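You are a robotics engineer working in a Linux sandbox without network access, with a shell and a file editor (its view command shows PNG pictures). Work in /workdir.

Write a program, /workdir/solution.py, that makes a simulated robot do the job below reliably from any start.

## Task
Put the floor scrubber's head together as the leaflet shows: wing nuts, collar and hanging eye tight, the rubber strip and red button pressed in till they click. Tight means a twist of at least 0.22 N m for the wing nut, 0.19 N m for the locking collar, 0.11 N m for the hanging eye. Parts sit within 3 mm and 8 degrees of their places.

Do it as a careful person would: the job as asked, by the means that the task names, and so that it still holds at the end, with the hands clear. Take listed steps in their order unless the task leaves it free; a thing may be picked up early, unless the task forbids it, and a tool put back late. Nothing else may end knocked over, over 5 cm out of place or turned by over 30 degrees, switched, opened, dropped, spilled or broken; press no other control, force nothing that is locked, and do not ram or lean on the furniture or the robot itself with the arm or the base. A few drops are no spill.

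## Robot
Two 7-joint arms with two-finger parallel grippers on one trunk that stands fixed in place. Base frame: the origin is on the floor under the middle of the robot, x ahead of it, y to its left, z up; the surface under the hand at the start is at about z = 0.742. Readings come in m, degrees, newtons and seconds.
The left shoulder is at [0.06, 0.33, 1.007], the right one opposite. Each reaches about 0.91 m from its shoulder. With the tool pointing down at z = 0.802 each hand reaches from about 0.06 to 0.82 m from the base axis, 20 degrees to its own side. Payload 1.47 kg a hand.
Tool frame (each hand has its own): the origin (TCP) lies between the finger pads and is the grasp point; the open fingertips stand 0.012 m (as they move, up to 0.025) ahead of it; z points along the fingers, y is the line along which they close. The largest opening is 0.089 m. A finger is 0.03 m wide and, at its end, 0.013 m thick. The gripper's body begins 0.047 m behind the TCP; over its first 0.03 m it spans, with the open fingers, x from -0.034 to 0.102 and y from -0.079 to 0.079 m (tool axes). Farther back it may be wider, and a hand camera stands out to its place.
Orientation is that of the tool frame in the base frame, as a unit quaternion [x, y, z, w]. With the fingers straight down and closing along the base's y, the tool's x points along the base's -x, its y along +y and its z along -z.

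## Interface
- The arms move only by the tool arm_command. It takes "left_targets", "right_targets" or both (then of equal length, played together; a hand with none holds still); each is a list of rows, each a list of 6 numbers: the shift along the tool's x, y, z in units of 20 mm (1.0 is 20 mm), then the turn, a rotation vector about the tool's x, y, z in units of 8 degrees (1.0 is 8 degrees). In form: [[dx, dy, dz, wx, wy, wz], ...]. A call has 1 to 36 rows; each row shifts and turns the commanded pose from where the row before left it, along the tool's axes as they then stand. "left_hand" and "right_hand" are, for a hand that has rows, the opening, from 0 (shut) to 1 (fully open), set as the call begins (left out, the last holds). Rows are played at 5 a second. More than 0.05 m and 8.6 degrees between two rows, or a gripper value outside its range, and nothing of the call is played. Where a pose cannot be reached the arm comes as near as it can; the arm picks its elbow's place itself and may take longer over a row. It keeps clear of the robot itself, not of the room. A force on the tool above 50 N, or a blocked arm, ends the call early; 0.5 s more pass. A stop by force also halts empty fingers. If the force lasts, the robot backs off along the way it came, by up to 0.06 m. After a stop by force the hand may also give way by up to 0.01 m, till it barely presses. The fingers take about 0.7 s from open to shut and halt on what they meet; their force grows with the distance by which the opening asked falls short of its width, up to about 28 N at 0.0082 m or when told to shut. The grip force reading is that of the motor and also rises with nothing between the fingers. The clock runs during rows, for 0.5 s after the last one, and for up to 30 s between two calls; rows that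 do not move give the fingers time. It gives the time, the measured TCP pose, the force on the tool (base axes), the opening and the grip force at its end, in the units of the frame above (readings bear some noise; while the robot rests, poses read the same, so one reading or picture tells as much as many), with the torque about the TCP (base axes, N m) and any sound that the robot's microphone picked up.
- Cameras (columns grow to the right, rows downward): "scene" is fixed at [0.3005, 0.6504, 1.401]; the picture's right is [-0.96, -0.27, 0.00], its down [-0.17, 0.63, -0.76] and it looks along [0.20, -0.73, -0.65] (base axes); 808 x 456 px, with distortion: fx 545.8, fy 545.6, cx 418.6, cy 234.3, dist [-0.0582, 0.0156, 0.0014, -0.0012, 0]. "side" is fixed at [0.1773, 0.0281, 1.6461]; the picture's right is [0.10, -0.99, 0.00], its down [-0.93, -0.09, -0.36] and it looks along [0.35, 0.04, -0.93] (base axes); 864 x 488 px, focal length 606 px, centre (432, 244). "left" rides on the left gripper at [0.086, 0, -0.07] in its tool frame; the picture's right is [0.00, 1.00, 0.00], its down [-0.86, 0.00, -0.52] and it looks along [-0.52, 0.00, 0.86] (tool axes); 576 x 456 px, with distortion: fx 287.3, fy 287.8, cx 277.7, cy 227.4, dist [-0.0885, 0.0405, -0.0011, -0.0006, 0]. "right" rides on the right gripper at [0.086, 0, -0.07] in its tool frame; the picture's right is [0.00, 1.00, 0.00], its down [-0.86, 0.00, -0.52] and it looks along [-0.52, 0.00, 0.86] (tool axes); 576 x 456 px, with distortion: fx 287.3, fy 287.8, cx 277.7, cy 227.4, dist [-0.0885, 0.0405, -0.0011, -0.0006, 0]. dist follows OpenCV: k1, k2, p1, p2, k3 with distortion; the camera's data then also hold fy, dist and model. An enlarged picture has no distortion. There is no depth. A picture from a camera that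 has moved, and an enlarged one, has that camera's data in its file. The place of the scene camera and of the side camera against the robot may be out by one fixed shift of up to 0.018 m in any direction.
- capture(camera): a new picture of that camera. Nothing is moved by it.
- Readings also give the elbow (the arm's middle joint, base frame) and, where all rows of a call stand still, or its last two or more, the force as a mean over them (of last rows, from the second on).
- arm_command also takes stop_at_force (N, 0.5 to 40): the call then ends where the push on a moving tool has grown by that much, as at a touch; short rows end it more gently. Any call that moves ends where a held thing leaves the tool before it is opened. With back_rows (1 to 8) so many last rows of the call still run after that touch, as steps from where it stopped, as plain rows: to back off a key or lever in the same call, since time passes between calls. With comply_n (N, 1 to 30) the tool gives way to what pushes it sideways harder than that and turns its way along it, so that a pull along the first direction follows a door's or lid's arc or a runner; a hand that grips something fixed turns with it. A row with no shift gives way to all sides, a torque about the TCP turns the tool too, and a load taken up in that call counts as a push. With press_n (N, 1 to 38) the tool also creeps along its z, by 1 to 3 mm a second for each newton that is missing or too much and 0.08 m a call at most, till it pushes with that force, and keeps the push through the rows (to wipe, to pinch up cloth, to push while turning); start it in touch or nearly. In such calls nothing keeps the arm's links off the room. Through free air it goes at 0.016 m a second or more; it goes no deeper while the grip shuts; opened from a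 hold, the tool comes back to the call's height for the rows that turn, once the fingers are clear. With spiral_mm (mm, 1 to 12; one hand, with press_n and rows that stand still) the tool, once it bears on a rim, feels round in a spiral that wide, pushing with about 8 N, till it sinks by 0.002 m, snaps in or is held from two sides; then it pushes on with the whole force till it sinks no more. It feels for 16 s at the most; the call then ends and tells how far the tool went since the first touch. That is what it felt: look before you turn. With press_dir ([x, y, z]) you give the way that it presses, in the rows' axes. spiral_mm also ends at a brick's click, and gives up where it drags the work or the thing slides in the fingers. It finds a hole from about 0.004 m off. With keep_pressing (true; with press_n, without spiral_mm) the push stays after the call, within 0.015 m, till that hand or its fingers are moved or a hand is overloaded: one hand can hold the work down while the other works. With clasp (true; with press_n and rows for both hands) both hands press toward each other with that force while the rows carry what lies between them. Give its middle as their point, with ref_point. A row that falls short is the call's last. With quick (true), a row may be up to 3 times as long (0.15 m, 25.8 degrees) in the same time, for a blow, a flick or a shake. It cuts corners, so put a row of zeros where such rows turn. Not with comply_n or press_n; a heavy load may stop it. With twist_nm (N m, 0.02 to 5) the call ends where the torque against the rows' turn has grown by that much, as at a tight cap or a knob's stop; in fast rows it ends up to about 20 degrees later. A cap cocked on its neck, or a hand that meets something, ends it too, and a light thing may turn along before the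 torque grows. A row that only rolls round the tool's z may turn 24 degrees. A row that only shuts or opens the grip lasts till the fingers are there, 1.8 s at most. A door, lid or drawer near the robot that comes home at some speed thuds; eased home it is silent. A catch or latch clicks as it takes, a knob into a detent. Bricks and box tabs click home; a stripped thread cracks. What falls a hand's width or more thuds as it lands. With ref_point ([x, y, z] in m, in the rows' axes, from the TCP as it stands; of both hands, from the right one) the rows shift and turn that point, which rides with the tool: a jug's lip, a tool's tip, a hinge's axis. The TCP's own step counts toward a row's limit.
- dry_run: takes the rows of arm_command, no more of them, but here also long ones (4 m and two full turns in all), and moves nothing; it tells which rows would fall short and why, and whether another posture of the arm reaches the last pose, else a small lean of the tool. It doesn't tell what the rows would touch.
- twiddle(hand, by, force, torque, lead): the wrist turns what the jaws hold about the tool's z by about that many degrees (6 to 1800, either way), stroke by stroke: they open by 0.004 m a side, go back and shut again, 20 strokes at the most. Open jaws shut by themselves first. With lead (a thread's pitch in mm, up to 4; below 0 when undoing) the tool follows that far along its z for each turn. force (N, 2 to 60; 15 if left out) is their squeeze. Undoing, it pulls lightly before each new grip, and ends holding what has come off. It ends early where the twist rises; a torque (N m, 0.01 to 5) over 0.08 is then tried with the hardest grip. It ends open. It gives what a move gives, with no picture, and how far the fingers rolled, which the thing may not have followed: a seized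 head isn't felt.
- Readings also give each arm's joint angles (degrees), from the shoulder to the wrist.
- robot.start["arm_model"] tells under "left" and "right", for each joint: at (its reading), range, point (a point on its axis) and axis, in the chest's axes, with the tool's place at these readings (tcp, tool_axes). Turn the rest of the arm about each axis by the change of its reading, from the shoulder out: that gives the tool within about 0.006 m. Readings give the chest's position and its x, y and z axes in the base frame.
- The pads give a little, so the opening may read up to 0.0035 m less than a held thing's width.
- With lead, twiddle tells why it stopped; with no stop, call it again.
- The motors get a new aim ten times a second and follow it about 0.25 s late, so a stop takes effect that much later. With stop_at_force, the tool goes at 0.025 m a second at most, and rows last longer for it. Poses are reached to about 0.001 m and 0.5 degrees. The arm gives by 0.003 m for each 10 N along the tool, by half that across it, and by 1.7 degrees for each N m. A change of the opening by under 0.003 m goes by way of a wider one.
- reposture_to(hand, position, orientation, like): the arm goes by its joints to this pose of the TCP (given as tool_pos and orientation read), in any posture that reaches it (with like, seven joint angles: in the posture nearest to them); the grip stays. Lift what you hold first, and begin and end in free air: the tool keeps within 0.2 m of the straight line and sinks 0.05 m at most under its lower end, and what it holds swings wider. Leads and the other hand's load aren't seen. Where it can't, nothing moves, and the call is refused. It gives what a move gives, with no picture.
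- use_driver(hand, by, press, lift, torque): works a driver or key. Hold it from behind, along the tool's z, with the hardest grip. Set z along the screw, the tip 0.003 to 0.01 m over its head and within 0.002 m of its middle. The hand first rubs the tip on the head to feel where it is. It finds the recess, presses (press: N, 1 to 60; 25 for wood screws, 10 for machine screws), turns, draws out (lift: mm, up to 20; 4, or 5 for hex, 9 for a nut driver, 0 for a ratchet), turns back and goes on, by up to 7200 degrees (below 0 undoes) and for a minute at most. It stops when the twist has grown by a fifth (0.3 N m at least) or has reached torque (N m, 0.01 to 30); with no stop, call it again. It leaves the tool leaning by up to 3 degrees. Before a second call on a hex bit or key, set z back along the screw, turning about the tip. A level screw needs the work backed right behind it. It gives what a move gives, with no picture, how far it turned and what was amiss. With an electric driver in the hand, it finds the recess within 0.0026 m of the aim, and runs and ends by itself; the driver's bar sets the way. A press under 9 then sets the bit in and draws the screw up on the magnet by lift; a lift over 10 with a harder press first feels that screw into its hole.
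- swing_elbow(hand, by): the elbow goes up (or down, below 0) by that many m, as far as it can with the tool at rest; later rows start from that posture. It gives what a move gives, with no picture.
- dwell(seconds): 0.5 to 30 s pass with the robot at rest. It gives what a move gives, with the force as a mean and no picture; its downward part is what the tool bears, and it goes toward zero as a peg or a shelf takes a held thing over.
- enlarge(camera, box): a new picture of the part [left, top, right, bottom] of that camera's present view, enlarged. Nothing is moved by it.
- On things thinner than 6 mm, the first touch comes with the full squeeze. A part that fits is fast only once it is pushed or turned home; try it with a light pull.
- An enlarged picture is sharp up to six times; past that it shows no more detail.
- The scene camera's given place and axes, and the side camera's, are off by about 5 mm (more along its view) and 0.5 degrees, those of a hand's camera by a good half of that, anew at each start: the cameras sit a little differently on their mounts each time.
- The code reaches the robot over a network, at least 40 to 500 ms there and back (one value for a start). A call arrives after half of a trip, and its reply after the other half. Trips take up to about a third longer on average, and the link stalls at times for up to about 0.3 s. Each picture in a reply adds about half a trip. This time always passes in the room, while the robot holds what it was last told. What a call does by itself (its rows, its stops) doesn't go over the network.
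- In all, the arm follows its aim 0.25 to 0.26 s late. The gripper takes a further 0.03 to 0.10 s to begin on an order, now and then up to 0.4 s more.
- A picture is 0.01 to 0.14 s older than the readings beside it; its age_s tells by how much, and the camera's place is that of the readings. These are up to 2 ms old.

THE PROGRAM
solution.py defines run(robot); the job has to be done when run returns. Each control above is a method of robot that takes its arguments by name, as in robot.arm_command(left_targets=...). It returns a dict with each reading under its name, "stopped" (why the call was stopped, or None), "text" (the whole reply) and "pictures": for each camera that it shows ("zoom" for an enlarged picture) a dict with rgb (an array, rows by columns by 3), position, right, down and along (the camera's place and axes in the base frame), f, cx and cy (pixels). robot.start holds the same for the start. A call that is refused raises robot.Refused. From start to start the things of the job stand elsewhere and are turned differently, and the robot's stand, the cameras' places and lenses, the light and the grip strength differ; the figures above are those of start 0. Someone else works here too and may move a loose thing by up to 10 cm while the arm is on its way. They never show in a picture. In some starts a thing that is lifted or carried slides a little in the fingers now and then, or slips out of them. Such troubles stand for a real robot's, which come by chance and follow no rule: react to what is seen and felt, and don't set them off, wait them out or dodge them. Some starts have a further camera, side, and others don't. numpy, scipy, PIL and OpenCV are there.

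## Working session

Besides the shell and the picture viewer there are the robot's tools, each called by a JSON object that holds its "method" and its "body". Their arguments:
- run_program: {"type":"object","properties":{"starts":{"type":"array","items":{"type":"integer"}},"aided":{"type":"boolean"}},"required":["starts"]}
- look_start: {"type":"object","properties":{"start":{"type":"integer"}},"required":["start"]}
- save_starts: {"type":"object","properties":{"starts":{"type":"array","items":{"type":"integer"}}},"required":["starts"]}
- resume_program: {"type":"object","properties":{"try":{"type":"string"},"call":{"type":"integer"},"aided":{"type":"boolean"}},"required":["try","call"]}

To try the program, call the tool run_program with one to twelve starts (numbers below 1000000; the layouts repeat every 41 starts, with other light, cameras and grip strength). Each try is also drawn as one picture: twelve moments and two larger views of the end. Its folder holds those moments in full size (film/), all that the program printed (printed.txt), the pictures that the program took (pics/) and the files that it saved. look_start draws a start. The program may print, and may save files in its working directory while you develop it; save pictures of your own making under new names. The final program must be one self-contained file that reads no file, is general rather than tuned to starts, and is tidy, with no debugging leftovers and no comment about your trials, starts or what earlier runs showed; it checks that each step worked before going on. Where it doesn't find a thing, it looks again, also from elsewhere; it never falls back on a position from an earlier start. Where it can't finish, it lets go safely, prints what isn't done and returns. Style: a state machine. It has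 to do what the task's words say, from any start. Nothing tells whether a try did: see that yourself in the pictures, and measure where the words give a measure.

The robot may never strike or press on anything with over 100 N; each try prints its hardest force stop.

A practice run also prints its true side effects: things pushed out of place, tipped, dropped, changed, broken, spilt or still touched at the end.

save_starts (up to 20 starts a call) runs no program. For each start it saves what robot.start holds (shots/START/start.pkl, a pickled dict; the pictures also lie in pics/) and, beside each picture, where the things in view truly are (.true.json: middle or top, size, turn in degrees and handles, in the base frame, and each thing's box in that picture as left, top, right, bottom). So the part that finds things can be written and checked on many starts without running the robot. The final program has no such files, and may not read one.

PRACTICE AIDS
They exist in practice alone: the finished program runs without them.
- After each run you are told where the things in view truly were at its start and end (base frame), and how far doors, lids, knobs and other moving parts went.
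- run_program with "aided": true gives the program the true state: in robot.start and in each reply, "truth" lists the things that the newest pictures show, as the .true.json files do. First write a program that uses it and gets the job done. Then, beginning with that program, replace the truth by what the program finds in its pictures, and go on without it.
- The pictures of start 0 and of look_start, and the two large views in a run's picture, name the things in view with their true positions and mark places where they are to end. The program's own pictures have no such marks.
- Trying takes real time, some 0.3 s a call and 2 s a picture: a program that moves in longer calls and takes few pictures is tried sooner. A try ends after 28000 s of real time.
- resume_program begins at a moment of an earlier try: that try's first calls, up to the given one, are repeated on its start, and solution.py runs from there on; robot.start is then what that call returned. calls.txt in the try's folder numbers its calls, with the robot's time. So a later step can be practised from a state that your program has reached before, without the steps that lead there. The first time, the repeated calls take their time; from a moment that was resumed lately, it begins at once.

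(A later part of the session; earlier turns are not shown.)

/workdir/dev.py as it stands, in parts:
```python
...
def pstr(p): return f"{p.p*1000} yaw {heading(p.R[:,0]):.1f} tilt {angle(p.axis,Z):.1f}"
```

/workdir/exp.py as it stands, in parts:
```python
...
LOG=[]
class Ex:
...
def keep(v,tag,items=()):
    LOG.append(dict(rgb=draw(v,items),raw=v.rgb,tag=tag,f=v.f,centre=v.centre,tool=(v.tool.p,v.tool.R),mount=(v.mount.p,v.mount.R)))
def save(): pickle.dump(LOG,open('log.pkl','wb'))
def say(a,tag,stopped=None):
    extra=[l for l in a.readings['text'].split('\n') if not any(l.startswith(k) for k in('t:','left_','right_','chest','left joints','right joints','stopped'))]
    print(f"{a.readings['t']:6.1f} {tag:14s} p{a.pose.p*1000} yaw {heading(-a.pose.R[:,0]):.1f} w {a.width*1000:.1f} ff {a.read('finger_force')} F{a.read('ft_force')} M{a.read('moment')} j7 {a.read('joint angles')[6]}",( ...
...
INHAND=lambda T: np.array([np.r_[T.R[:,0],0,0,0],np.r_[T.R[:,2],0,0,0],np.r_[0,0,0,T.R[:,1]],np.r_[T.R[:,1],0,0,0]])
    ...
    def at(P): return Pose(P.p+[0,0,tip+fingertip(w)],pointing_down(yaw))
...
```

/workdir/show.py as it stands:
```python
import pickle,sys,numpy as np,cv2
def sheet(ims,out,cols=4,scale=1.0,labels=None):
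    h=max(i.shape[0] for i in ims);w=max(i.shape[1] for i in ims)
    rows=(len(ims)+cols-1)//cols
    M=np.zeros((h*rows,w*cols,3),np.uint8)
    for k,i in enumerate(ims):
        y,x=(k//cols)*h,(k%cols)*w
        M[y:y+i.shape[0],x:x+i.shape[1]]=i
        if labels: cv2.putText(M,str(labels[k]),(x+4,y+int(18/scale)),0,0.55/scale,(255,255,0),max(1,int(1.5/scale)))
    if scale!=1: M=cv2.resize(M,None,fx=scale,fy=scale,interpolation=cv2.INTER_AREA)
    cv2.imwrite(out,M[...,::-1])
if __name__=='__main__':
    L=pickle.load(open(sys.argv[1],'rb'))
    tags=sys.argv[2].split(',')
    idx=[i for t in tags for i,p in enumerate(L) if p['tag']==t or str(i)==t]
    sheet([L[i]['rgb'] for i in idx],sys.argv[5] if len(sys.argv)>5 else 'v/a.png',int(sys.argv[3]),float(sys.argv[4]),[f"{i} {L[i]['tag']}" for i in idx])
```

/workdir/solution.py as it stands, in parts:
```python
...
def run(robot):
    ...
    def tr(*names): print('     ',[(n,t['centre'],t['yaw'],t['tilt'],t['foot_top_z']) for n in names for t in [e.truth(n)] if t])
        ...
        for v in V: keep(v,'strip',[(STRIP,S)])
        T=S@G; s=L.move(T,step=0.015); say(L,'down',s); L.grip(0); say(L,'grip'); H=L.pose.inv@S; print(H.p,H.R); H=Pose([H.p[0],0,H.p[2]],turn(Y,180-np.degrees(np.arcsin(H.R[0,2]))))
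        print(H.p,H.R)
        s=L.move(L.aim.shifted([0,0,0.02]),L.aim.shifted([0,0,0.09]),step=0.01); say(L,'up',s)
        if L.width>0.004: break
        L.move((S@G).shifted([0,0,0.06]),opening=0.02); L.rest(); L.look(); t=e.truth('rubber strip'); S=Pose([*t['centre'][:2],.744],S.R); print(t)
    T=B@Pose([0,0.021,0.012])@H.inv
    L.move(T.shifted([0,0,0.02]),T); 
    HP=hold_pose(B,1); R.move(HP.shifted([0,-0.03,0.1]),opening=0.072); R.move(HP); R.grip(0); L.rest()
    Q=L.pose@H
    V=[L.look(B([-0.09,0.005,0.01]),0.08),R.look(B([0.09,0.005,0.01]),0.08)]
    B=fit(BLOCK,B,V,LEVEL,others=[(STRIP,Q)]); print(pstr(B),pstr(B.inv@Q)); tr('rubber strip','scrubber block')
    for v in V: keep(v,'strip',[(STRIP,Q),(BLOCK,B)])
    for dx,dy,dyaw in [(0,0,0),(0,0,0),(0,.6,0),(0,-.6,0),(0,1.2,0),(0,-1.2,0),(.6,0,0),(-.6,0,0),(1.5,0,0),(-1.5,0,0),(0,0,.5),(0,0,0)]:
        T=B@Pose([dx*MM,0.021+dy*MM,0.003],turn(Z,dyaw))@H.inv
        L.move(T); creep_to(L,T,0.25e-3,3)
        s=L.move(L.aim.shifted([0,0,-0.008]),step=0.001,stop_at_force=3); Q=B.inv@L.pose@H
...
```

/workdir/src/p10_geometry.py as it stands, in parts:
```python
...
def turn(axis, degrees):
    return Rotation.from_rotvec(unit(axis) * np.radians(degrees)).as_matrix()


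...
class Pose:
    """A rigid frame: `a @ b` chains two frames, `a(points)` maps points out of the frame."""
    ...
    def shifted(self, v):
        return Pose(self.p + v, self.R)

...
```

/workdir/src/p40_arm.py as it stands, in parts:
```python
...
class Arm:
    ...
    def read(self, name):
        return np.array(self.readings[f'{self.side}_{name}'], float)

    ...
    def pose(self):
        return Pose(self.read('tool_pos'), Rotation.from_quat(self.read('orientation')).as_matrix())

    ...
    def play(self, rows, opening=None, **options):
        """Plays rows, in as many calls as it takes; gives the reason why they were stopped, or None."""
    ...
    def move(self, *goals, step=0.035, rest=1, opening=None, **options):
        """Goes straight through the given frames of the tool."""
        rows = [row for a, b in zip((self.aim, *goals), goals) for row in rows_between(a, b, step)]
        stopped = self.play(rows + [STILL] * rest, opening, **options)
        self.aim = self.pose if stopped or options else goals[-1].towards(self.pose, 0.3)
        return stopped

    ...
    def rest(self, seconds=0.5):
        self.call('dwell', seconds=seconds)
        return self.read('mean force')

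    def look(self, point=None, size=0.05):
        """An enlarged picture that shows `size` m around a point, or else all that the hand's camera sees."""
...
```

{"method": "run_program", "body": {"starts": [26], "aided": true}}

```text
start 26: the program ran to its end; ended at 115 s after 105 calls; force stops 0; side effects: scrub block is still touched; scrub strip is still touched; picture: runs/021_start26/film.png
truly, at the start (base frame, m): scrubber block middle [0.599, 0.09, 0.78], turned -85.0 degrees; socket plate middle [0.512, 0.186, 0.766], turned -86.0 degrees; collet middle [0.482, 0.069, 0.755], turned 120.0 degrees; wing nut middle [0.601, 0.258, 0.754], turned -29.0 degrees; wing nut middle [0.617, -0.105, 0.754], turned 119.0 degrees; locking collar middle [0.537, 0.309, 0.755], turned -179.0 degrees; rubber strip middle [0.66, 0.14, 0.76], turned -90.0 degrees; colour button middle [0.627, -0.151, 0.753], turned -52.0 degrees; hanging eye middle [0.491, -0.129, 0.763], turned 24.0 degrees; rail post middle [0.415, -0.238, 0.827], turned -90.0 degrees; rail post middle [0.415, -0.298, 0.827], turned -90.0 degrees; short peg middle [0.325, -0.238, 0.782], turned -90.0 degrees; short peg middle [0.325, -0.295, 0.782], turned -90.0 degrees; short peg middle [0.26, -0.238, 0.782], turned -90.0 degrees; new washer middle [0.525, 0.38, 0.757], turned -90.0 degrees; short peg middle [0.26, -0.295, 0.782], turned -90.0 degrees
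truly, at the end (base frame, m): scrubber block middle [0.598, 0.09, 0.78], turned -85.0 degrees; socket plate middle [0.512, 0.186, 0.766], turned -86.0 degrees; collet middle [0.482, 0.069, 0.755], turned 120.0 degrees; wing nut middle [0.601, 0.258, 0.754], turned -29.0 degrees; wing nut middle [0.617, -0.105, 0.754], turned 119.0 degrees; locking collar middle [0.537, 0.309, 0.755], turned -179.0 degrees; rubber strip middle [0.619, 0.092, 0.816], turned -86.0 degrees; colour button middle [0.627, -0.151, 0.753], turned -52.0 degrees; hanging eye middle [0.491, -0.129, 0.763], turned 24.0 degrees; floor scrubber leaflet middle [0.786, 0.055, 0.873], turned -90.0 degrees; new washer middle [0.525, 0.38, 0.757], turned -90.0 degrees; rail post middle [0.415, -0.238, 0.827], turned -90.0 degrees; rail post middle [0.415, -0.298, 0.827], turned -90.0 degrees; short peg middle [0.325, -0.238, 0.782], turned -90.0 degrees; short peg middle [0.325, -0.295, 0.782], turned -90.0 degrees; brass headgear middle [0.562, 0.515, 0.863], turned -90.0 degrees
  12.8 over           p[659.7 175.7 844.9] yaw -90.0 w 20.1 ff 0.1 F[-0.4 -0.3 -0.2] M[-0.02  0.    0.  ] j7 97.0  
[660.17 139.62 744.  ] yaw -90.1 tilt 0.0 0.6359036957841319
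  16.1 down           p[660.5 175.2 785. ] yaw -90.0 w 20.1 ff 0.0 F[ 0.4  0.6 -0.1] M[-0.01 -0.05  0.01] j7 96.3  
  17.1 grip           p[660.5 175.2 785. ] yaw -90.0 w 6.0 ff 22.6 F[-0.8  0.2  0.1] M[ 0.   -0.03 -0.04] j7 96.3  
[-0.04 -0.    0.04] [[-1. -0.  0.]
 [-0.  1.  0.]
 [-0.  0. -1.]]
[-0.04  0.    0.04] [[-1.  0.  0.]
 [ 0.  1.  0.]
 [-0.  0. -1.]]
  19.7 up             p[660.6 175.3 874.9] yaw -90.1 w 6.0 ff 22.6 F[ 0.9  0.2 -0.6] M[ 0.02 -0.02  0.02] j7 97.8  
[598.31  90.75 796.  ] yaw -85.5 tilt 0.0 [ 1.19 20.09 12.2 ] yaw -0.2 tilt 0.1
      [('rubber strip', [0.618, 0.092, 0.824], -86.0, 2, [0.808, 0.84]), ('scrubber block', [0.598, 0.09, 0.78], -85.0, 0, [0.744, 0.816])]
creep 0 [-0.02 -0.15 -0.1 ]
(0, 0, 0) [-0.37 20.91 -0.4 ] yaw -0.2 tilt 0.2 [ 0.7 -0.2 -0.4] stop False
creep 2 [-0.32 -0.65  0.3 ]
(0, 0, 0) [ 0.55 21.56 -0.06] yaw 0.3 tilt 0.3 [-0.1 -0.4  1.3] stop False
creep 0 [-0.03 -0.    0.2 ]
(0, 0.6, 0) [-0.1  21.81 -0.49] yaw -0.2 tilt 0.3 [0.2 0.3 1.5] stop False
creep 2 [0.78 0.41 0.6 ]
(0, -0.6, 0) [ 0.22 20.12 -0.44] yaw -0.0 tilt 0.2 [ 0.9 -0.7  0.6] stop False
creep 2 [0.67 0.35 0.6 ]
(0, 1.2, 0) [-0.08 22.21 -0.25] yaw -0.2 tilt 0.3 [ 0.2 -0.2 -0.4] stop False
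creep 2 [-0.12  0.86 -0.2 ]
(0, -1.2, 0) [ 0.59 20.09 -0.84] yaw 0.3 tilt 0.3 [-0.7  0.   0.4] stop False
creep 2 [ 0.62 -0.35 -0.4 ]
(0.6, 0, 0) [ 0.29 20.51  0.05] yaw -0.0 tilt 0.2 [ 1.   0.  -0.3] stop False
creep 2 [0.33 0.25 0.4 ]
(-0.6, 0, 0) [-0.77 20.75 -0.7 ] yaw -0.1 tilt 0.3 [-0.4 -0.8  0.7] stop False
creep 1 [0.19 0.16 0.3 ]
(1.5, 0, 0) [ 1.84 20.89 -0.85] yaw -0.0 tilt 0.4 [-0.5 -1.4  1.2] stop False
creep 2 [-0.34  0.75 -0.2 ]
(-1.5, 0, 0) [-0.94 20.35 -1.1 ] yaw -0.0 tilt 0.3 [-0.1 -0.3  0.5] stop False
creep 2 [-0.53  0.03 -0.1 ]
(0, 0, 0.5) [-0.22 20.6  -0.8 ] yaw 0.5 tilt 0.2 [-0.1 -0.2 -0.2] stop False
creep 2 [0.18 1.35 0.8 ]
(0, 0, 0) [ 1.56 20.65 -5.4 ] yaw -0.0 tilt 0.3 [0.3 0.1 0.2]  False
```

```bash
cd /workdir; cut -c1-200 runs/021_start26/printed.txt|head -70; tail -1 runs/021_start26/calls.txt;  python show.py runs/021_start26/log.pkl try 6 0.5
```

```text
  12.8 over           p[659.7 175.7 844.9] yaw -90.0 w 20.1 ff 0.1 F[-0.4 -0.3 -0.2] M[-0.02  0.    0.  ] j7 97.0  
[660.17 139.62 744.  ] yaw -90.1 tilt 0.0 0.6359036957841319
  16.1 down           p[660.5 175.2 785. ] yaw -90.0 w 20.1 ff 0.0 F[ 0.4  0.6 -0.1] M[-0.01 -0.05  0.01] j7 96.3  
  17.1 grip           p[660.5 175.2 785. ] yaw -90.0 w 6.0 ff 22.6 F[-0.8  0.2  0.1] M[ 0.   -0.03 -0.04] j7 96.3  
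[-0.04 -0.    0.04] [[-1. -0.  0.]
 [-0.  1.  0.]
 [-0.  0. -1.]]
[-0.04  0.    0.04] [[-1.  0.  0.]
 [ 0.  1.  0.]
 [-0.  0. -1.]]
  19.7 up             p[660.6 175.3 874.9] yaw -90.1 w 6.0 ff 22.6 F[ 0.9  0.2 -0.6] M[ 0.02 -0.02  0.02] j7 97.8  
[598.31  90.75 796.  ] yaw -85.5 tilt 0.0 [ 1.19 20.09 12.2 ] yaw -0.2 tilt 0.1
      [('rubber strip', [0.618, 0.092, 0.824], -86.0, 2, [0.808, 0.84]), ('scrubber block', [0.598, 0.09, 0.78], -85.0, 0, [0.744, 0.816])]
creep 0 [-0.02 -0.15 -0.1 ]
(0, 0, 0) [-0.37 20.91 -0.4 ] yaw -0.2 tilt 0.2 [ 0.7 -0.2 -0.4] stop False
creep 2 [-0.32 -0.65  0.3 ]
(0, 0, 0) [ 0.55 21.56 -0.06] yaw 0.3 tilt 0.3 [-0.1 -0.4  1.3] stop False
creep 0 [-0.03 -0.    0.2 ]
(0, 0.6, 0) [-0.1  21.81 -0.49] yaw -0.2 tilt 0.3 [0.2 0.3 1.5] stop False
creep 2 [0.78 0.41 0.6 ]
(0, -0.6, 0) [ 0.22 20.12 -0.44] yaw -0.0 tilt 0.2 [ 0.9 -0.7  0.6] stop False
creep 2 [0.67 0.35 0.6 ]
(0, 1.2, 0) [-0.08 22.21 -0.25] yaw -0.2 tilt 0.3 [ 0.2 -0.2 -0.4] stop False
creep 2 [-0.12  0.86 -0.2 ]
(0, -1.2, 0) [ 0.59 20.09 -0.84] yaw 0.3 tilt 0.3 [-0.7  0.   0.4] stop False
creep 2 [ 0.62 -0.35 -0.4 ]
(0.6, 0, 0) [ 0.29 20.51  0.05] yaw -0.0 tilt 0.2 [ 1.   0.  -0.3] stop False
creep 2 [0.33 0.25 0.4 ]
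(-0.6, 0, 0) [-0.77 20.75 -0.7 ] yaw -0.1 tilt 0.3 [-0.4 -0.8  0.7] stop False
creep 1 [0.19 0.16 0.3 ]
(1.5, 0, 0) [ 1.84 20.89 -0.85] yaw -0.0 tilt 0.4 [-0.5 -1.4  1.2] stop False
creep 2 [-0.34  0.75 -0.2 ]
(-1.5, 0, 0) [-0.94 20.35 -1.1 ] yaw -0.0 tilt 0.3 [-0.1 -0.3  0.5] stop False
creep 2 [-0.53  0.03 -0.1 ]
(0, 0, 0.5) [-0.22 20.6  -0.8 ] yaw 0.5 tilt 0.2 [-0.1 -0.2 -0.2] stop False
creep 2 [0.18 1.35 0.8 ]
(0, 0, 0) [ 1.56 20.65 -5.4 ] yaw -0.0 tilt 0.3 [0.3 0.1 0.2]  False
105 114.8 s arm_command
```

View /workdir/v/a.png

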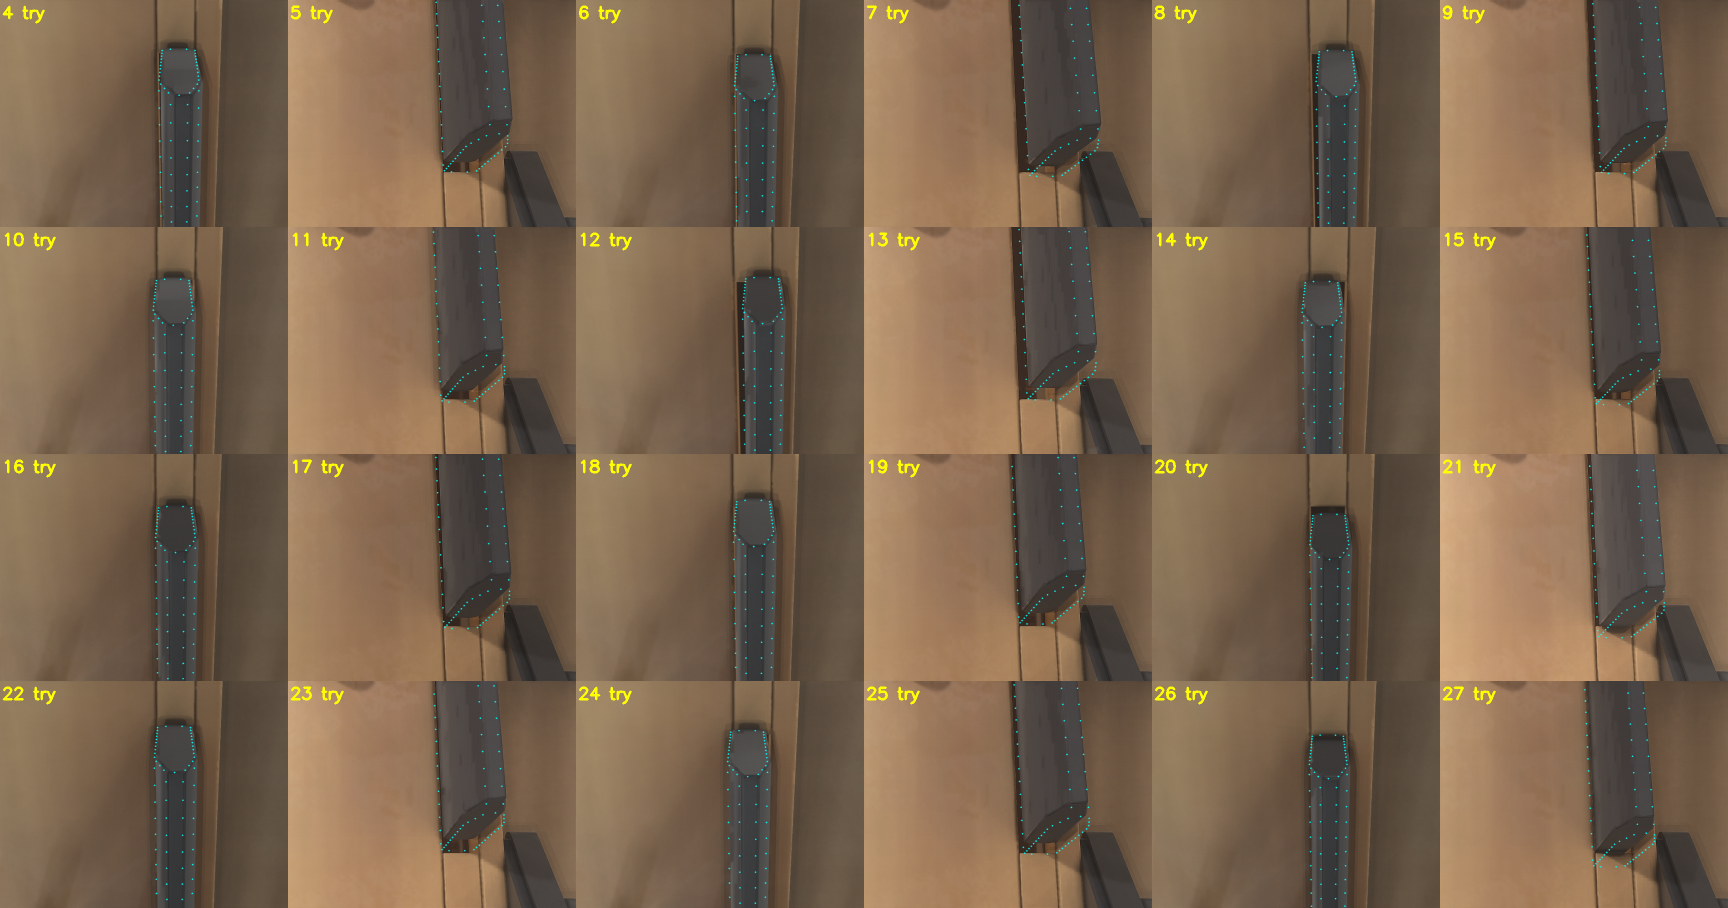

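```bash
cd /workdir
python - <<'E'
s=open('solution.py').read()
a=s.index("    HP=hold_pose")
s=s[:a]+'''    def at(dx,dy,z,pitch,roll):
        c=np.array([-0.1,0.003,0]); 
        return B@Pose(np.array([-100+dx,24+dy,z])*MM,turn(Y,-pitch)@turn(X,-roll))@Pose(-c)@H.inv
    for ex,ey,ez in [(0,0,0),(0,.8,0),(0,-.8,0),(1.5,0,0),(-1.5,0,0),(1,.6,1),(-1,-.6,-1),(0,0,0)]:
        L.move(at(0,0,12,0,0)); L.rest(); Q=L.pose@H
        V=[L.look(B([-0.09,0.005,0.01]),0.08)]
        B=fit(BLOCK,B,V,LEVEL,others=[(STRIP,Q)],spreads=(3,2,1.2,.7,.4,.2)); Q=fit(STRIP,Q,V,INHAND(L.pose)[:1]); print(pstr(B),pstr(B.inv@Q),(L.pose.inv@Q).p*1000); tr('rubber strip','scrubber block')
        keep(V[0],'try',[(STRIP,Q),(BLOCK,B)]); H=L.pose.inv@Q
        B0=B; B=B@Pose([ex*MM,ey*MM,0],turn(Z,0.3*ez))
        L.move(at(4,-1.4,2,3,10))
        s=L.move(L.aim.shifted([0,0,-0.005]),step=0.001,stop_at_force=2)
        Q=B0.inv@L.pose@H; z=Q([-0.1,0.003,0])[2]*1000; print((ex,ey,ez),'touch',Q([-0.1,0.003,0])*1000,L.read('ft_force'),'stop' if s else '')
        s=L.move(at(4,1.4,z-0.7,3,10),at(4,0.6,-3.5,3,0),step=0.001); say(L,'zip',s)
        s=L.move(at(-2.5,0.3,-3.5,3,0),step=0.002); say(L,'end',s)
        s=L.move(at(-2.5,0.2,-3.5,1.5,0),at(-2.5,0.2,-3.5,0,0),step=0.001); say(L,'level',s)
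        s=L.move(L.aim.shifted([0,0,-0.0025]),step=0.001,stop_at_force=4); Q=B0.inv@L.pose@H; print('   ',pstr(Q),L.read('ft_force'),'stop' if s else '', 'snap' in L.readings['text'],flush=True)
        L.rest(); V=[L.look(B([-0.07,0.015,0.005]),0.1)]; keep(V[0],'try',[(STRIP,L.pose@H)]); tr('rubber strip','scrubber block')
        B=B0@Pose([(ex-2.5)*MM,0,0])
        if (ex,ey,ez)==(0,0,0) and len(LOG)>8: break
        L.move(L.aim.shifted([0,0,0.012]),step=0.003)
        if L.width<0.004: break
    for k in range(10):
        s=L.play([[0,0,0.05,0,0,0],STILL,STILL]); say(L,'push',s)
        if L.read('ft_force')[2]>12: break
    L.look(); tr('rubber strip','scrubber block')
    save()
'''
open('solution.py','w').write(s)
E
```

```text
(no output)
```

{"method": "run_program", "body": {"starts": [26], "aided": true}}

```text
start 26: the program ran to its end; ended at 170 s after 125 calls; force stops 0; side effects: scrub strip is still touched; picture: runs/022_start26/film.png
truly, at the start (base frame, m): scrubber block middle [0.599, 0.09, 0.78], turned -85.0 degrees; socket plate middle [0.512, 0.186, 0.766], turned -86.0 degrees; collet middle [0.482, 0.069, 0.755], turned 120.0 degrees; wing nut middle [0.601, 0.258, 0.754], turned -29.0 degrees; wing nut middle [0.617, -0.105, 0.754], turned 119.0 degrees; locking collar middle [0.537, 0.309, 0.755], turned -179.0 degrees; rubber strip middle [0.66, 0.14, 0.76], turned -90.0 degrees; colour button middle [0.627, -0.151, 0.753], turned -52.0 degrees; hanging eye middle [0.491, -0.129, 0.763], turned 24.0 degrees; rail post middle [0.415, -0.238, 0.827], turned -90.0 degrees; rail post middle [0.415, -0.298, 0.827], turned -90.0 degrees; short peg middle [0.325, -0.238, 0.782], turned -90.0 degrees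; short peg middle [0.325, -0.295, 0.782], turned -90.0 degrees; short peg middle [0.26, -0.238, 0.782], turned -90.0 degrees; new washer middle [0.525, 0.38, 0.757], turned -90.0 degrees; short peg middle [0.26, -0.295, 0.782], turned -90.0 degrees
truly, at the end (base frame, m): scrubber block middle [0.6, 0.108, 0.78], turned -84.0 degrees; socket plate middle [0.512, 0.186, 0.766], turned -86.0 degrees; collet middle [0.482, 0.069, 0.755], turned 120.0 degrees; wing nut middle [0.601, 0.258, 0.754], turned -29.0 degrees; wing nut middle [0.617, -0.105, 0.754], turned 119.0 degrees; locking collar middle [0.537, 0.309, 0.755], turned -179.0 degrees; rubber strip middle [0.621, 0.11, 0.802], turned -84.0 degrees; colour button middle [0.627, -0.151, 0.753], turned -52.0 degrees; hanging eye middle [0.491, -0.129, 0.763], turned 24.0 degrees; rail post middle [0.415, -0.238, 0.827], turned -90.0 degrees; floor scrubber leaflet middle [0.786, 0.055, 0.873], turned -90.0 degrees; rail post middle [0.415, -0.298, 0.827], turned -90.0 degrees; short peg middle [0.325, -0.238, 0.782], turned -90.0 degrees; short peg middle [0.325, -0.295, 0.782], turned -90.0 degrees; new washer middle [0.525, 0.38, 0.757], turned -90.0 degrees; short peg middle [0.26, -0.238, 0.782], turned -90.0 degrees
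 139.1 level          p[616.  145.8 833.6] yaw -83.9 w 6.1 ff 22.0 F[-0.9 -0.8 -0.6] M[-0.05  0.   -0.01] j7 106.6  
    [-3.4  20.39 -5.05] yaw -0.1 tilt 0.3 [ 0.2  0.  -0.4]  False
      [('rubber strip', [0.62, 0.11, 0.806], -84.0, 1, [0.788, 0.823]), ('scrubber block', [0.599, 0.108, 0.78], -84.0, 0, [0.744, 0.816])]
[599.47 107.23 796.  ] yaw -83.7 tilt 0.0 [-0.47 21.44 11.5 ] yaw -0.1 tilt 0.4 [-36.53   0.    40.8 ]
      [('rubber strip', [0.621, 0.111, 0.823], -84.0, 0, [0.806, 0.839]), ('scrubber block', [0.599, 0.108, 0.78], -84.0, 0, [0.744, 0.816])]
(0, 0, 0) touch [-95.98  23.34  -3.29] [1.9 0.4 1.5] 
 151.9 zip            p[617.1 144.5 836.6] yaw -83.7 w 6.1 ff 22.7 F[ 0.1 -1.  -0.6] M[ 0.01 -0.03  0.  ] j7 103.8  
 153.5 end            p[615.9 148.4 836.2] yaw -83.8 w 6.1 ff 22.7 F[ 0.7 -2.8 -0.9] M[-0.1  -0.02 -0.06] j7 103.3  
 155.1 level          p[616.  146.2 833.5] yaw -83.8 w 6.1 ff 22.6 F[ 1.6 -3.9 -1.9] M[-0.22 -0.02 -0.03] j7 106.0  
    [-0.01 20.77 -3.33] yaw -0.1 tilt 0.3 [ 1.9 -3.8  1.3]  False
      [('rubber strip', [0.62, 0.11, 0.808], -84.0, 1, [0.791, 0.824]), ('scrubber block', [0.599, 0.108, 0.78], -84.0, 0, [0.744, 0.816])]
 159.1 push           p[616.2 146.1 832.7] yaw -83.8 w 6.1 ff 22.2 F[ 0.6 -4.1  2.6] M[-0.01  0.01  0.  ] j7 106.4  
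 160.3 push           p[615.9 145.8 831.2] yaw -83.9 w 6.1 ff 22.2 F[ 1.4 -4.8  2.3] M[0.02 0.01 0.  ] j7 106.3  
 161.6 push           p[615.9 145.8 830.7] yaw -83.8 w 6.1 ff 22.2 F[ 0.8 -3.4  1.1] M[-0.01 -0.04 -0.03] j7 106.3  
 162.8 push           p[616.2 145.9 830. ] yaw -83.8 w 6.1 ff 22.1 F[ 0.8 -3.8  2.5] M[ 0.05  0.01 -0.03] j7 106.3  
 164.0 push           p[616.1 146.1 828.8] yaw -83.8 w 6.1 ff 22.7 F[ 1.5 -3.7  2.7] M[-0.11  0.05  0.02] j7 106.1  
 165.2 push           p[616.2 146.2 828.3] yaw -83.8 w 6.1 ff 22.3 F[-0.2 -3.6  4.4] M[-0.2   0.06 -0.04] j7 106.0  
 166.4 push           p[616.5 146.2 828.2] yaw -83.8 w 6.1 ff 22.3 F[-0.5 -2.8  4.9] M[-0.19 -0.01  0.03] j7 105.9  
 167.7 push           p[616.5 145.9 827.3] yaw -83.8 w 6.1 ff 22.2 F[-0.7 -4.2  4.9] M[-0.15  0.01 -0.02] j7 105.9  ['heard: snap']
 168.9 push           p[616.6 145.9 827.3] yaw -83.8 w 6.1 ff 22.7 F[-1.2 -3.4  6.3] M[-0.19  0.03 -0.04] j7 105.9  
 170.1 push           p[616.7 145.9 827.3] yaw -83.8 w 6.1 ff 23.0 F[-3.1 -3.   9.8] M[-0.18  0.06  0.02] j7 105.9  
      [('rubber strip', [0.621, 0.11, 0.802], -84.0, 0, [0.786, 0.818]), ('scrubber block', [0.6, 0.108, 0.78], -84.0, 0, [0.744, 0.816])]
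```

```bash
cd /workdir; cut -c1-200 runs/022_start26/printed.txt|tail -n +9|head -50; tail -1 runs/022_start26/calls.txt;  python show.py runs/022_start26/log.pkl try 6 0.5
```

```text
 [ 0.  1.  0.]
 [ 0.  0. -1.]]
  19.6 up             p[660.2 175.1 875.2] yaw -90.2 w 0.0 ff 19.1 F[ 0.2 -0.4  0.4] M[ 0.02  0.02 -0.01] j7 97.4 stopped in row 10 (left hand): the held thing left the tool; the commanded pose is now
{'name': 'rubber strip', 'centre': [0.659, 0.146, 0.76], 'size': [0.2, 0.006, 0.032], 'yaw': -90.0, 'tilt': 0, 'foot_top_z': [0.744, 0.776]}
[659.71 146.02 744.  ] yaw -90.1 tilt 0.0 0.514282995437601
  24.3 down           p[660.  182.5 784.9] yaw -90.2 w 19.9 ff 0.1 F[-0.5 -0.3 -0.1] M[-0.03  0.02  0.05] j7 95.2  
  25.7 grip           p[660.  182.6 784.7] yaw -90.2 w 6.1 ff 22.6 F[0.6 0.8 0. ] M[-0.02  0.    0.  ] j7 95.2  
[-0.04 -0.    0.04] [[-1.  0. -0.]
 [ 0.  1.  0.]
 [ 0.  0. -1.]]
[-0.04  0.    0.04] [[-1.  0. -0.]
 [ 0.  1.  0.]
 [ 0.  0. -1.]]
  28.3 up             p[659.3 182.  874.6] yaw -90.2 w 6.1 ff 22.2 F[-0.2 -0.6 -0.6] M[0.03 0.01 0.01] j7 96.9  
[599.19  89.93 796.  ] yaw -85.1 tilt 0.0 [-1.47 20.11 11.8 ] yaw -0.3 tilt 0.2 [-36.01   0.    40.8 ]
      [('rubber strip', [0.619, 0.093, 0.82], -85.0, 4, [0.798, 0.843]), ('scrubber block', [0.599, 0.09, 0.78], -85.0, 0, [0.744, 0.816])]
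(0, 0, 0) touch [-95.86  22.47  -0.79] [-0.5 -0.1  0.3] stop
  38.1 zip            p[618.1 126.  838.2] yaw -85.3 w 6.1 ff 22.7 F[-0.4  1.1  2.3] M[-0.31 -0.02  0.03] j7 104.4  
  39.7 end            p[617.  131.6 836.8] yaw -85.2 w 6.1 ff 22.6 F[-1.  -1.5 -0.2] M[0.02 0.03 0.04] j7 104.3  
  41.3 level          p[617.7 130.9 834.4] yaw -84.9 w 6.1 ff 22.2 F[-0.1 -0.1  2.5] M[-0.25 -0.02 -0.05] j7 106.8  
    [-2.81 21.64 -2.  ] yaw 0.2 tilt 0.5 [-0.1 -0.3  1. ] stop False
      [('rubber strip', [0.621, 0.095, 0.807], -85.0, 3, [0.786, 0.828]), ('scrubber block', [0.599, 0.093, 0.78], -85.0, 0, [0.744, 0.816])]
[600.19  92.95 796.  ] yaw -84.8 tilt 0.0 [ 0.6  20.45 12.1 ] yaw -0.1 tilt 0.2 [-36.04   0.    40.8 ]
      [('rubber strip', [0.62, 0.095, 0.821], -85.0, 3, [0.799, 0.843]), ('scrubber block', [0.6, 0.093, 0.78], -85.0, 0, [0.744, 0.816])]
(0, 0.8, 0) touch [-95.41  23.13  -2.97] [ 0.5 -0.1  1.2] 
  54.1 zip            p[619.9 129.3 837.6] yaw -85.1 w 6.1 ff 21.9 F[-0.3 -0.3  3.7] M[-0.21 -0.02 -0.13] j7 104.6  
  55.7 end            p[619.1 134.9 837.7] yaw -85.0 w 6.1 ff 22.4 F[ 0.9 -2.6  2.8] M[-0.04 -0.03 -0.03] j7 104.3  
  57.5 level          p[618.9 134.2 837.1] yaw -85.1 w 6.1 ff 22.3 F[-1.1 -1.2  8.5] M[-0.33  0.01 -0.01] j7 106.3  
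    [-3.51 22.24  0.9 ] yaw -0.1 tilt 0.3 [-0.1  0.8  1.5] stop False
      [('rubber strip', [0.622, 0.098, 0.812], -85.0, 1, [0.796, 0.829]), ('scrubber block', [0.6, 0.093, 0.78], -85.0, 0, [0.744, 0.816])]
[600.28  93.12 796.  ] yaw -85.0 tilt 0.0 [-1.69 20.39 11.69] yaw 0.1 tilt 0.2 [-36.56   0.    40.8 ]
      [('rubber strip', [0.62, 0.097, 0.823], -85.0, 1, [0.806, 0.84]), ('scrubber block', [0.6, 0.093, 0.78], -85.0, 0, [0.744, 0.816])]
(0, -0.8, 0) touch [-96.03  21.63  -0.75] [ 0.1 -0.3  0.6] stop
  70.6 zip            p[617.8 130.  836.1] yaw -84.6 w 6.1 ff 22.3 F[ 0.3 -0.3 -0.2] M[ 0.    0.01 -0.03] j7 104.7  
  72.2 end            p[617.  135.5 836.7] yaw -84.6 w 6.1 ff 22.0 F[ 0.5 -2.9  0.4] M[ 0.01  0.   -0.01] j7 104.1  
  73.8 level          p[617.4 134.6 832.3] yaw -84.8 w 6.1 ff 22.2 F[-0.9 -0.2 -0.9] M[-0.02  0.03  0.08] j7 106.6  
    [-3.05 21.08 -6.1 ] yaw 0.2 tilt 0.2 [ 0.1  0.3 -0.9]  False
      [('rubber strip', [0.621, 0.098, 0.805], -85.0, 1, [0.788, 0.822]), ('scrubber block', [0.6, 0.097, 0.78], -85.0, 0, [0.744, 0.816])]
[599.16  96.15 796.  ] yaw -84.8 tilt 0.0 [ 0.5  20.79 11.76] yaw -0.6 tilt 0.3 [-36.58   0.    40.8 ]
      [('rubber strip', [0.62, 0.098, 0.823], -85.0, 0, [0.806, 0.839]), ('scrubber block', [0.599, 0.097, 0.78], -85.0, 0, [0.744, 0.816])]
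(1.5, 0, 0) touch [-94.13  22.71  -0.76] [0.3 0.2 0.5] stop
  86.8 zip            p[617.4 131.9 836.8] yaw -84.9 w 6.1 ff 22.0 F[ 0.7  0.4 -0.3] M[ 0.02 -0.01 -0.03] j7 104.4  
  88.5 end            p[617.  137.2 836.7] yaw -84.9 w 6.1 ff 22.1 F[ 0.1 -1.5  0. ] M[-0.09 -0.05 -0.02] j7 103.7  
  90.1 level          p[616.7 135.6 832.7] yaw -84.6 w 6.1 ff 22.5 F[ 0.7 -0.6 -0.6] M[ 0.01 -0.01 -0.01] j7 107.0  
    [-1.12 20.99 -5.3 ] yaw 0.2 tilt 0.2 [-0.3 -1.   0.2]  False
      [('rubber strip', [0.62, 0.1, 0.806], -85.0, 1, [0.789, 0.823]), ('scrubber block', [0.599, 0.098, 0.78], -85.0, 0, [0.744, 0.816])]
[599.03  97.21 796.  ] yaw -84.5 tilt 0.0 [-0.38 21.25 11.35] yaw -0.0 tilt 0.1 [-36.48   0.    40.8 ]
      [('rubber strip', [0.62, 0.1, 0.822], -85.0, 1, [0.805, 0.839]), ('scrubber block', [0.599, 0.098, 0.78], -85.0, 0, [0.744, 0.816])]
(-1.5, 0, 0) touch [-97.79  22.83  -0.92] [-0.3 -0.5  0.2] stop
 102.9 zip            p[617.  135.8 836.9] yaw -84.5 w 6.1 ff 22.3 F[-0.6  0.2 -0.8] M[-0.01  0.01 -0.01] j7 104.3  
125 170.2 s enlarge
```

View /workdir/v/a.png

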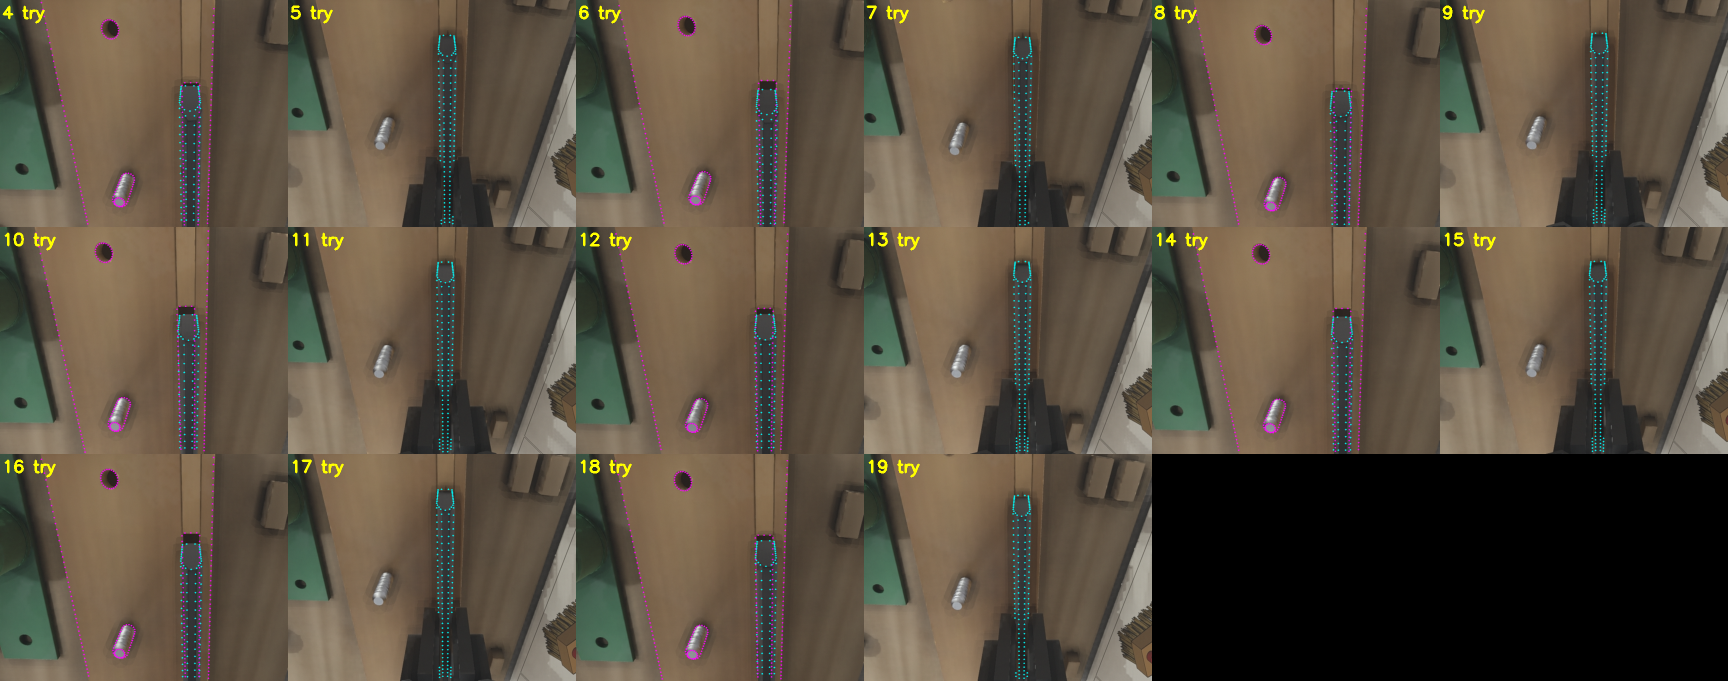

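```bash
cd /workdir
python - <<'E'
import pickle,json,glob,numpy as np
S=pickle.load(open('/workdir/shots/0/start.pkl','rb'))
m=S['arm_model']
print(json.dumps(m['left'])[:1800])
for k in range(30):
    T={}
    for f in glob.glob(f'/workdir/shots/{k}/pics/*.true.json'):
        d=json.load(open(f)); d=d if isinstance(d,list) else d.get('things',d)
        for t in d: T.setdefault(t['name'],t)
    b=T['scrubber block']; c=np.array(b['centre'][:2]); a=np.radians(b['yaw']); R=np.array([[np.cos(a),-np.sin(a)],[np.sin(a),np.cos(a)]])
    out=[]
    for n,p in(('eye',(-118,-7)),('n-',(-60,-7)),('col',(0,-7)),('n+',(60,-7)),('btn',(118,-7))):
        q=c+R@np.array(p)/1000
        out.append('%s %.2f/%.2f'%(n,np.hypot(q[0]-.06,q[1]-.33),np.hypot(q[0]-.06,q[1]+.33)))
    print(k,c,b['yaw'],T.get('rubber strip',{}).get('centre'),'  '.join(out))
E
```

```text
{"at": [38.39, -20.24, -15.8, 124.55, -5.59, 75.06, -155.01], "range": [[-175.0, 175.0], [-116.0, 118.0], [-175.0, 175.0], [-3.0, 181.0], [-175.0, 175.0], [-95.0, 178.0], [-175.0, 175.0]], "point": [[0.06, 0.33, 0.0], [0.06, 0.33, 0.0], [-0.0195, 0.393, 0.2749], [0.0266, 0.3747, 0.2924], [0.3478, 0.2335, 0.2786], [0.3478, 0.2335, 0.2786], [0.4167, 0.2014, 0.1816]], "axis": [[0.0, 0.0, -1.0], [0.621, 0.7838, 0.0], [0.2712, -0.2149, -0.9382], [0.3973, 0.9128, -0.0942], [-0.8759, 0.4079, 0.2578], [0.4221, 0.9065, 0.0], [0.0, 0.0, 1.0]], "slides": [false, false, false, false, false, false, false], "tcp": [0.4167, 0.2014, 0.0318], "tool_axes": [[-1.0, -0.0003, 0.0], [-0.0003, 1.0, 0.0], [0.0, 0.0, -1.0]]}
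0 [0.593 0.029] -88.0 [0.66, 0.14, 0.76] eye 0.55/0.71  n- 0.58/0.67  col 0.61/0.64  n+ 0.64/0.61  btn 0.68/0.58
1 [0.641 0.033] -84.0 [0.71, 0.09, 0.76] eye 0.59/0.74  n- 0.62/0.71  col 0.65/0.68  n+ 0.68/0.65  btn 0.72/0.64
2 [0.594 0.047] -91.0 [0.66, 0.14, 0.76] eye 0.55/0.72  n- 0.57/0.69  col 0.60/0.65  n+ 0.63/0.61  btn 0.66/0.59
3 [ 0.64  -0.047] -84.0 [0.71, 0.04, 0.76] eye 0.62/0.69  n- 0.65/0.66  col 0.69/0.64  n+ 0.73/0.62  btn 0.77/0.61
4 [0.684 0.034] 86.0 [0.76, 0.09, 0.76] eye 0.75/0.67  n- 0.72/0.70  col 0.70/0.73  n+ 0.68/0.76  btn 0.66/0.80
5 [0.583 0.001] -88.0 [0.66, 0.09, 0.76] eye 0.55/0.68  n- 0.58/0.65  col 0.61/0.61  n+ 0.65/0.58  btn 0.69/0.56
6 [0.593 0.105] -90.0 [0.66, 0.19, 0.76] eye 0.54/0.76  n- 0.55/0.72  col 0.57/0.68  n+ 0.60/0.65  btn 0.63/0.61
7 [0.601 0.054] -90.0 [0.66, 0.14, 0.76] eye 0.56/0.73  n- 0.58/0.69  col 0.60/0.66  n+ 0.63/0.62  btn 0.66/0.60
8 [0.631 0.131] -93.0 [0.71, 0.19, 0.76] eye 0.58/0.81  n- 0.58/0.77  col 0.60/0.73  n+ 0.62/0.69  btn 0.64/0.66
9 [0.59  0.083] -84.0 [0.66, 0.14, 0.76] eye 0.53/0.74  n- 0.55/0.70  col 0.58/0.67  n+ 0.61/0.64  btn 0.65/0.61
10 [0.593 0.037] -90.0 [0.66, 0.09, 0.76] eye 0.55/0.72  n- 0.58/0.68  col 0.60/0.64  n+ 0.63/0.61  btn 0.67/0.58
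11 [ 0.706 -0.05 ] -89.0 [0.76, 0.04, 0.76] eye 0.69/0.75  n- 0.71/0.72  col 0.74/0.70  n+ 0.78/0.68  btn 0.81/0.66
12 [0.685 0.099] -91.0 [0.76, 0.19, 0.76] eye 0.63/0.83  n- 0.64/0.79  col 0.66/0.75  n+ 0.68/0.72  btn 0.71/0.69
13 [0.699 0.103] -86.0 [0.76, 0.19, 0.76] eye 0.63/0.83  n- 0.65/0.80  col 0.67/0.77  n+ 0.70/0.74  btn 0.73/0.71
14 [0.599 0.116] -89.0 [0.66, 0.19, 0.76] eye 0.54/0.77  n- 0.55/0.73  col 0.57/0.69  n+ 0.60/0.66  btn 0.63/0.63
15 [0.64  0.084] -86.0 [0.71, 0.14, 0.76] eye 0.58/0.78  n- 0.60/0.74  col 0.62/0.71  n+ 0.65/0.68  btn 0.69/0.65
16 [0.675 0.03 ] -92.0 [0.76, 0.09, 0.76] eye 0.64/0.78  n- 0.66/0.74  col 0.68/0.71  n+ 0.70/0.68  btn 0.73/0.65
17 [0.656 0.102] -91.0 [0.71, 0.19, 0.76] eye 0.60/0.81  n- 0.61/0.77  col 0.63/0.73  n+ 0.65/0.70  btn 0.68/0.67
18 [0.589 0.138] -91.0 [0.66, 0.24, 0.76] eye 0.53/0.79  n- 0.54/0.74  col 0.56/0.70  n+ 0.58/0.66  btn 0.61/0.63
19 [ 0.596 -0.033] -88.0 [0.66, 0.04, 0.76] eye 0.58/0.67  n- 0.61/0.64  col 0.64/0.61  n+ 0.68/0.58  btn 0.72/0.56
20 [0.696 0.118] -89.0 [0.76, 0.19, 0.76] eye 0.63/0.84  n- 0.65/0.81  col 0.66/0.77  n+ 0.69/0.74  btn 0.71/0.71
21 [0.697 0.134] -90.0 [0.76, 0.19, 0.76] eye 0.63/0.86  n- 0.64/0.82  col 0.66/0.78  n+ 0.68/0.75  btn 0.70/0.72
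22 [0.639 0.017] -90.0 [0.71, 0.09, 0.76] eye 0.60/0.74  n- 0.63/0.70  col 0.65/0.67  n+ 0.68/0.64  btn 0.72/0.62
23 [0.639 0.015] -85.0 [0.71, 0.09, 0.76] eye 0.60/0.73  n- 0.62/0.70  col 0.65/0.67  n+ 0.69/0.64  btn 0.73/0.62
24 [0.626 0.056] -83.0 [0.71, 0.14, 0.76] eye 0.57/0.74  n- 0.59/0.71  col 0.62/0.68  n+ 0.66/0.65  btn 0.69/0.63
25 [0.643 0.105] -90.0 [0.71, 0.19, 0.76] eye 0.59/0.80  n- 0.60/0.76  col 0.62/0.72  n+ 0.64/0.69  btn 0.67/0.66
26 [0.599 0.09 ] -85.0 [0.66, 0.14, 0.76] eye 0.54/0.75  n- 0.56/0.71  col 0.58/0.68  n+ 0.62/0.65  btn 0.65/0.62
27 [ 0.593 -0.08 ] -91.0 [0.66, 0.04, 0.76] eye 0.60/0.64  n- 0.63/0.61  col 0.67/0.58  n+ 0.70/0.56  btn 0.74/0.54
28 [0.605 0.165] -87.0 [0.66, 0.24, 0.76] eye 0.53/0.81  n- 0.55/0.77  col 0.56/0.73  n+ 0.59/0.69  btn 0.61/0.66
29 [0.643 0.049] -94.0 [0.71, 0.09, 0.76] eye 0.61/0.77  n- 0.62/0.73  col 0.64/0.69  n+ 0.67/0.66  btn 0.69/0.63
```

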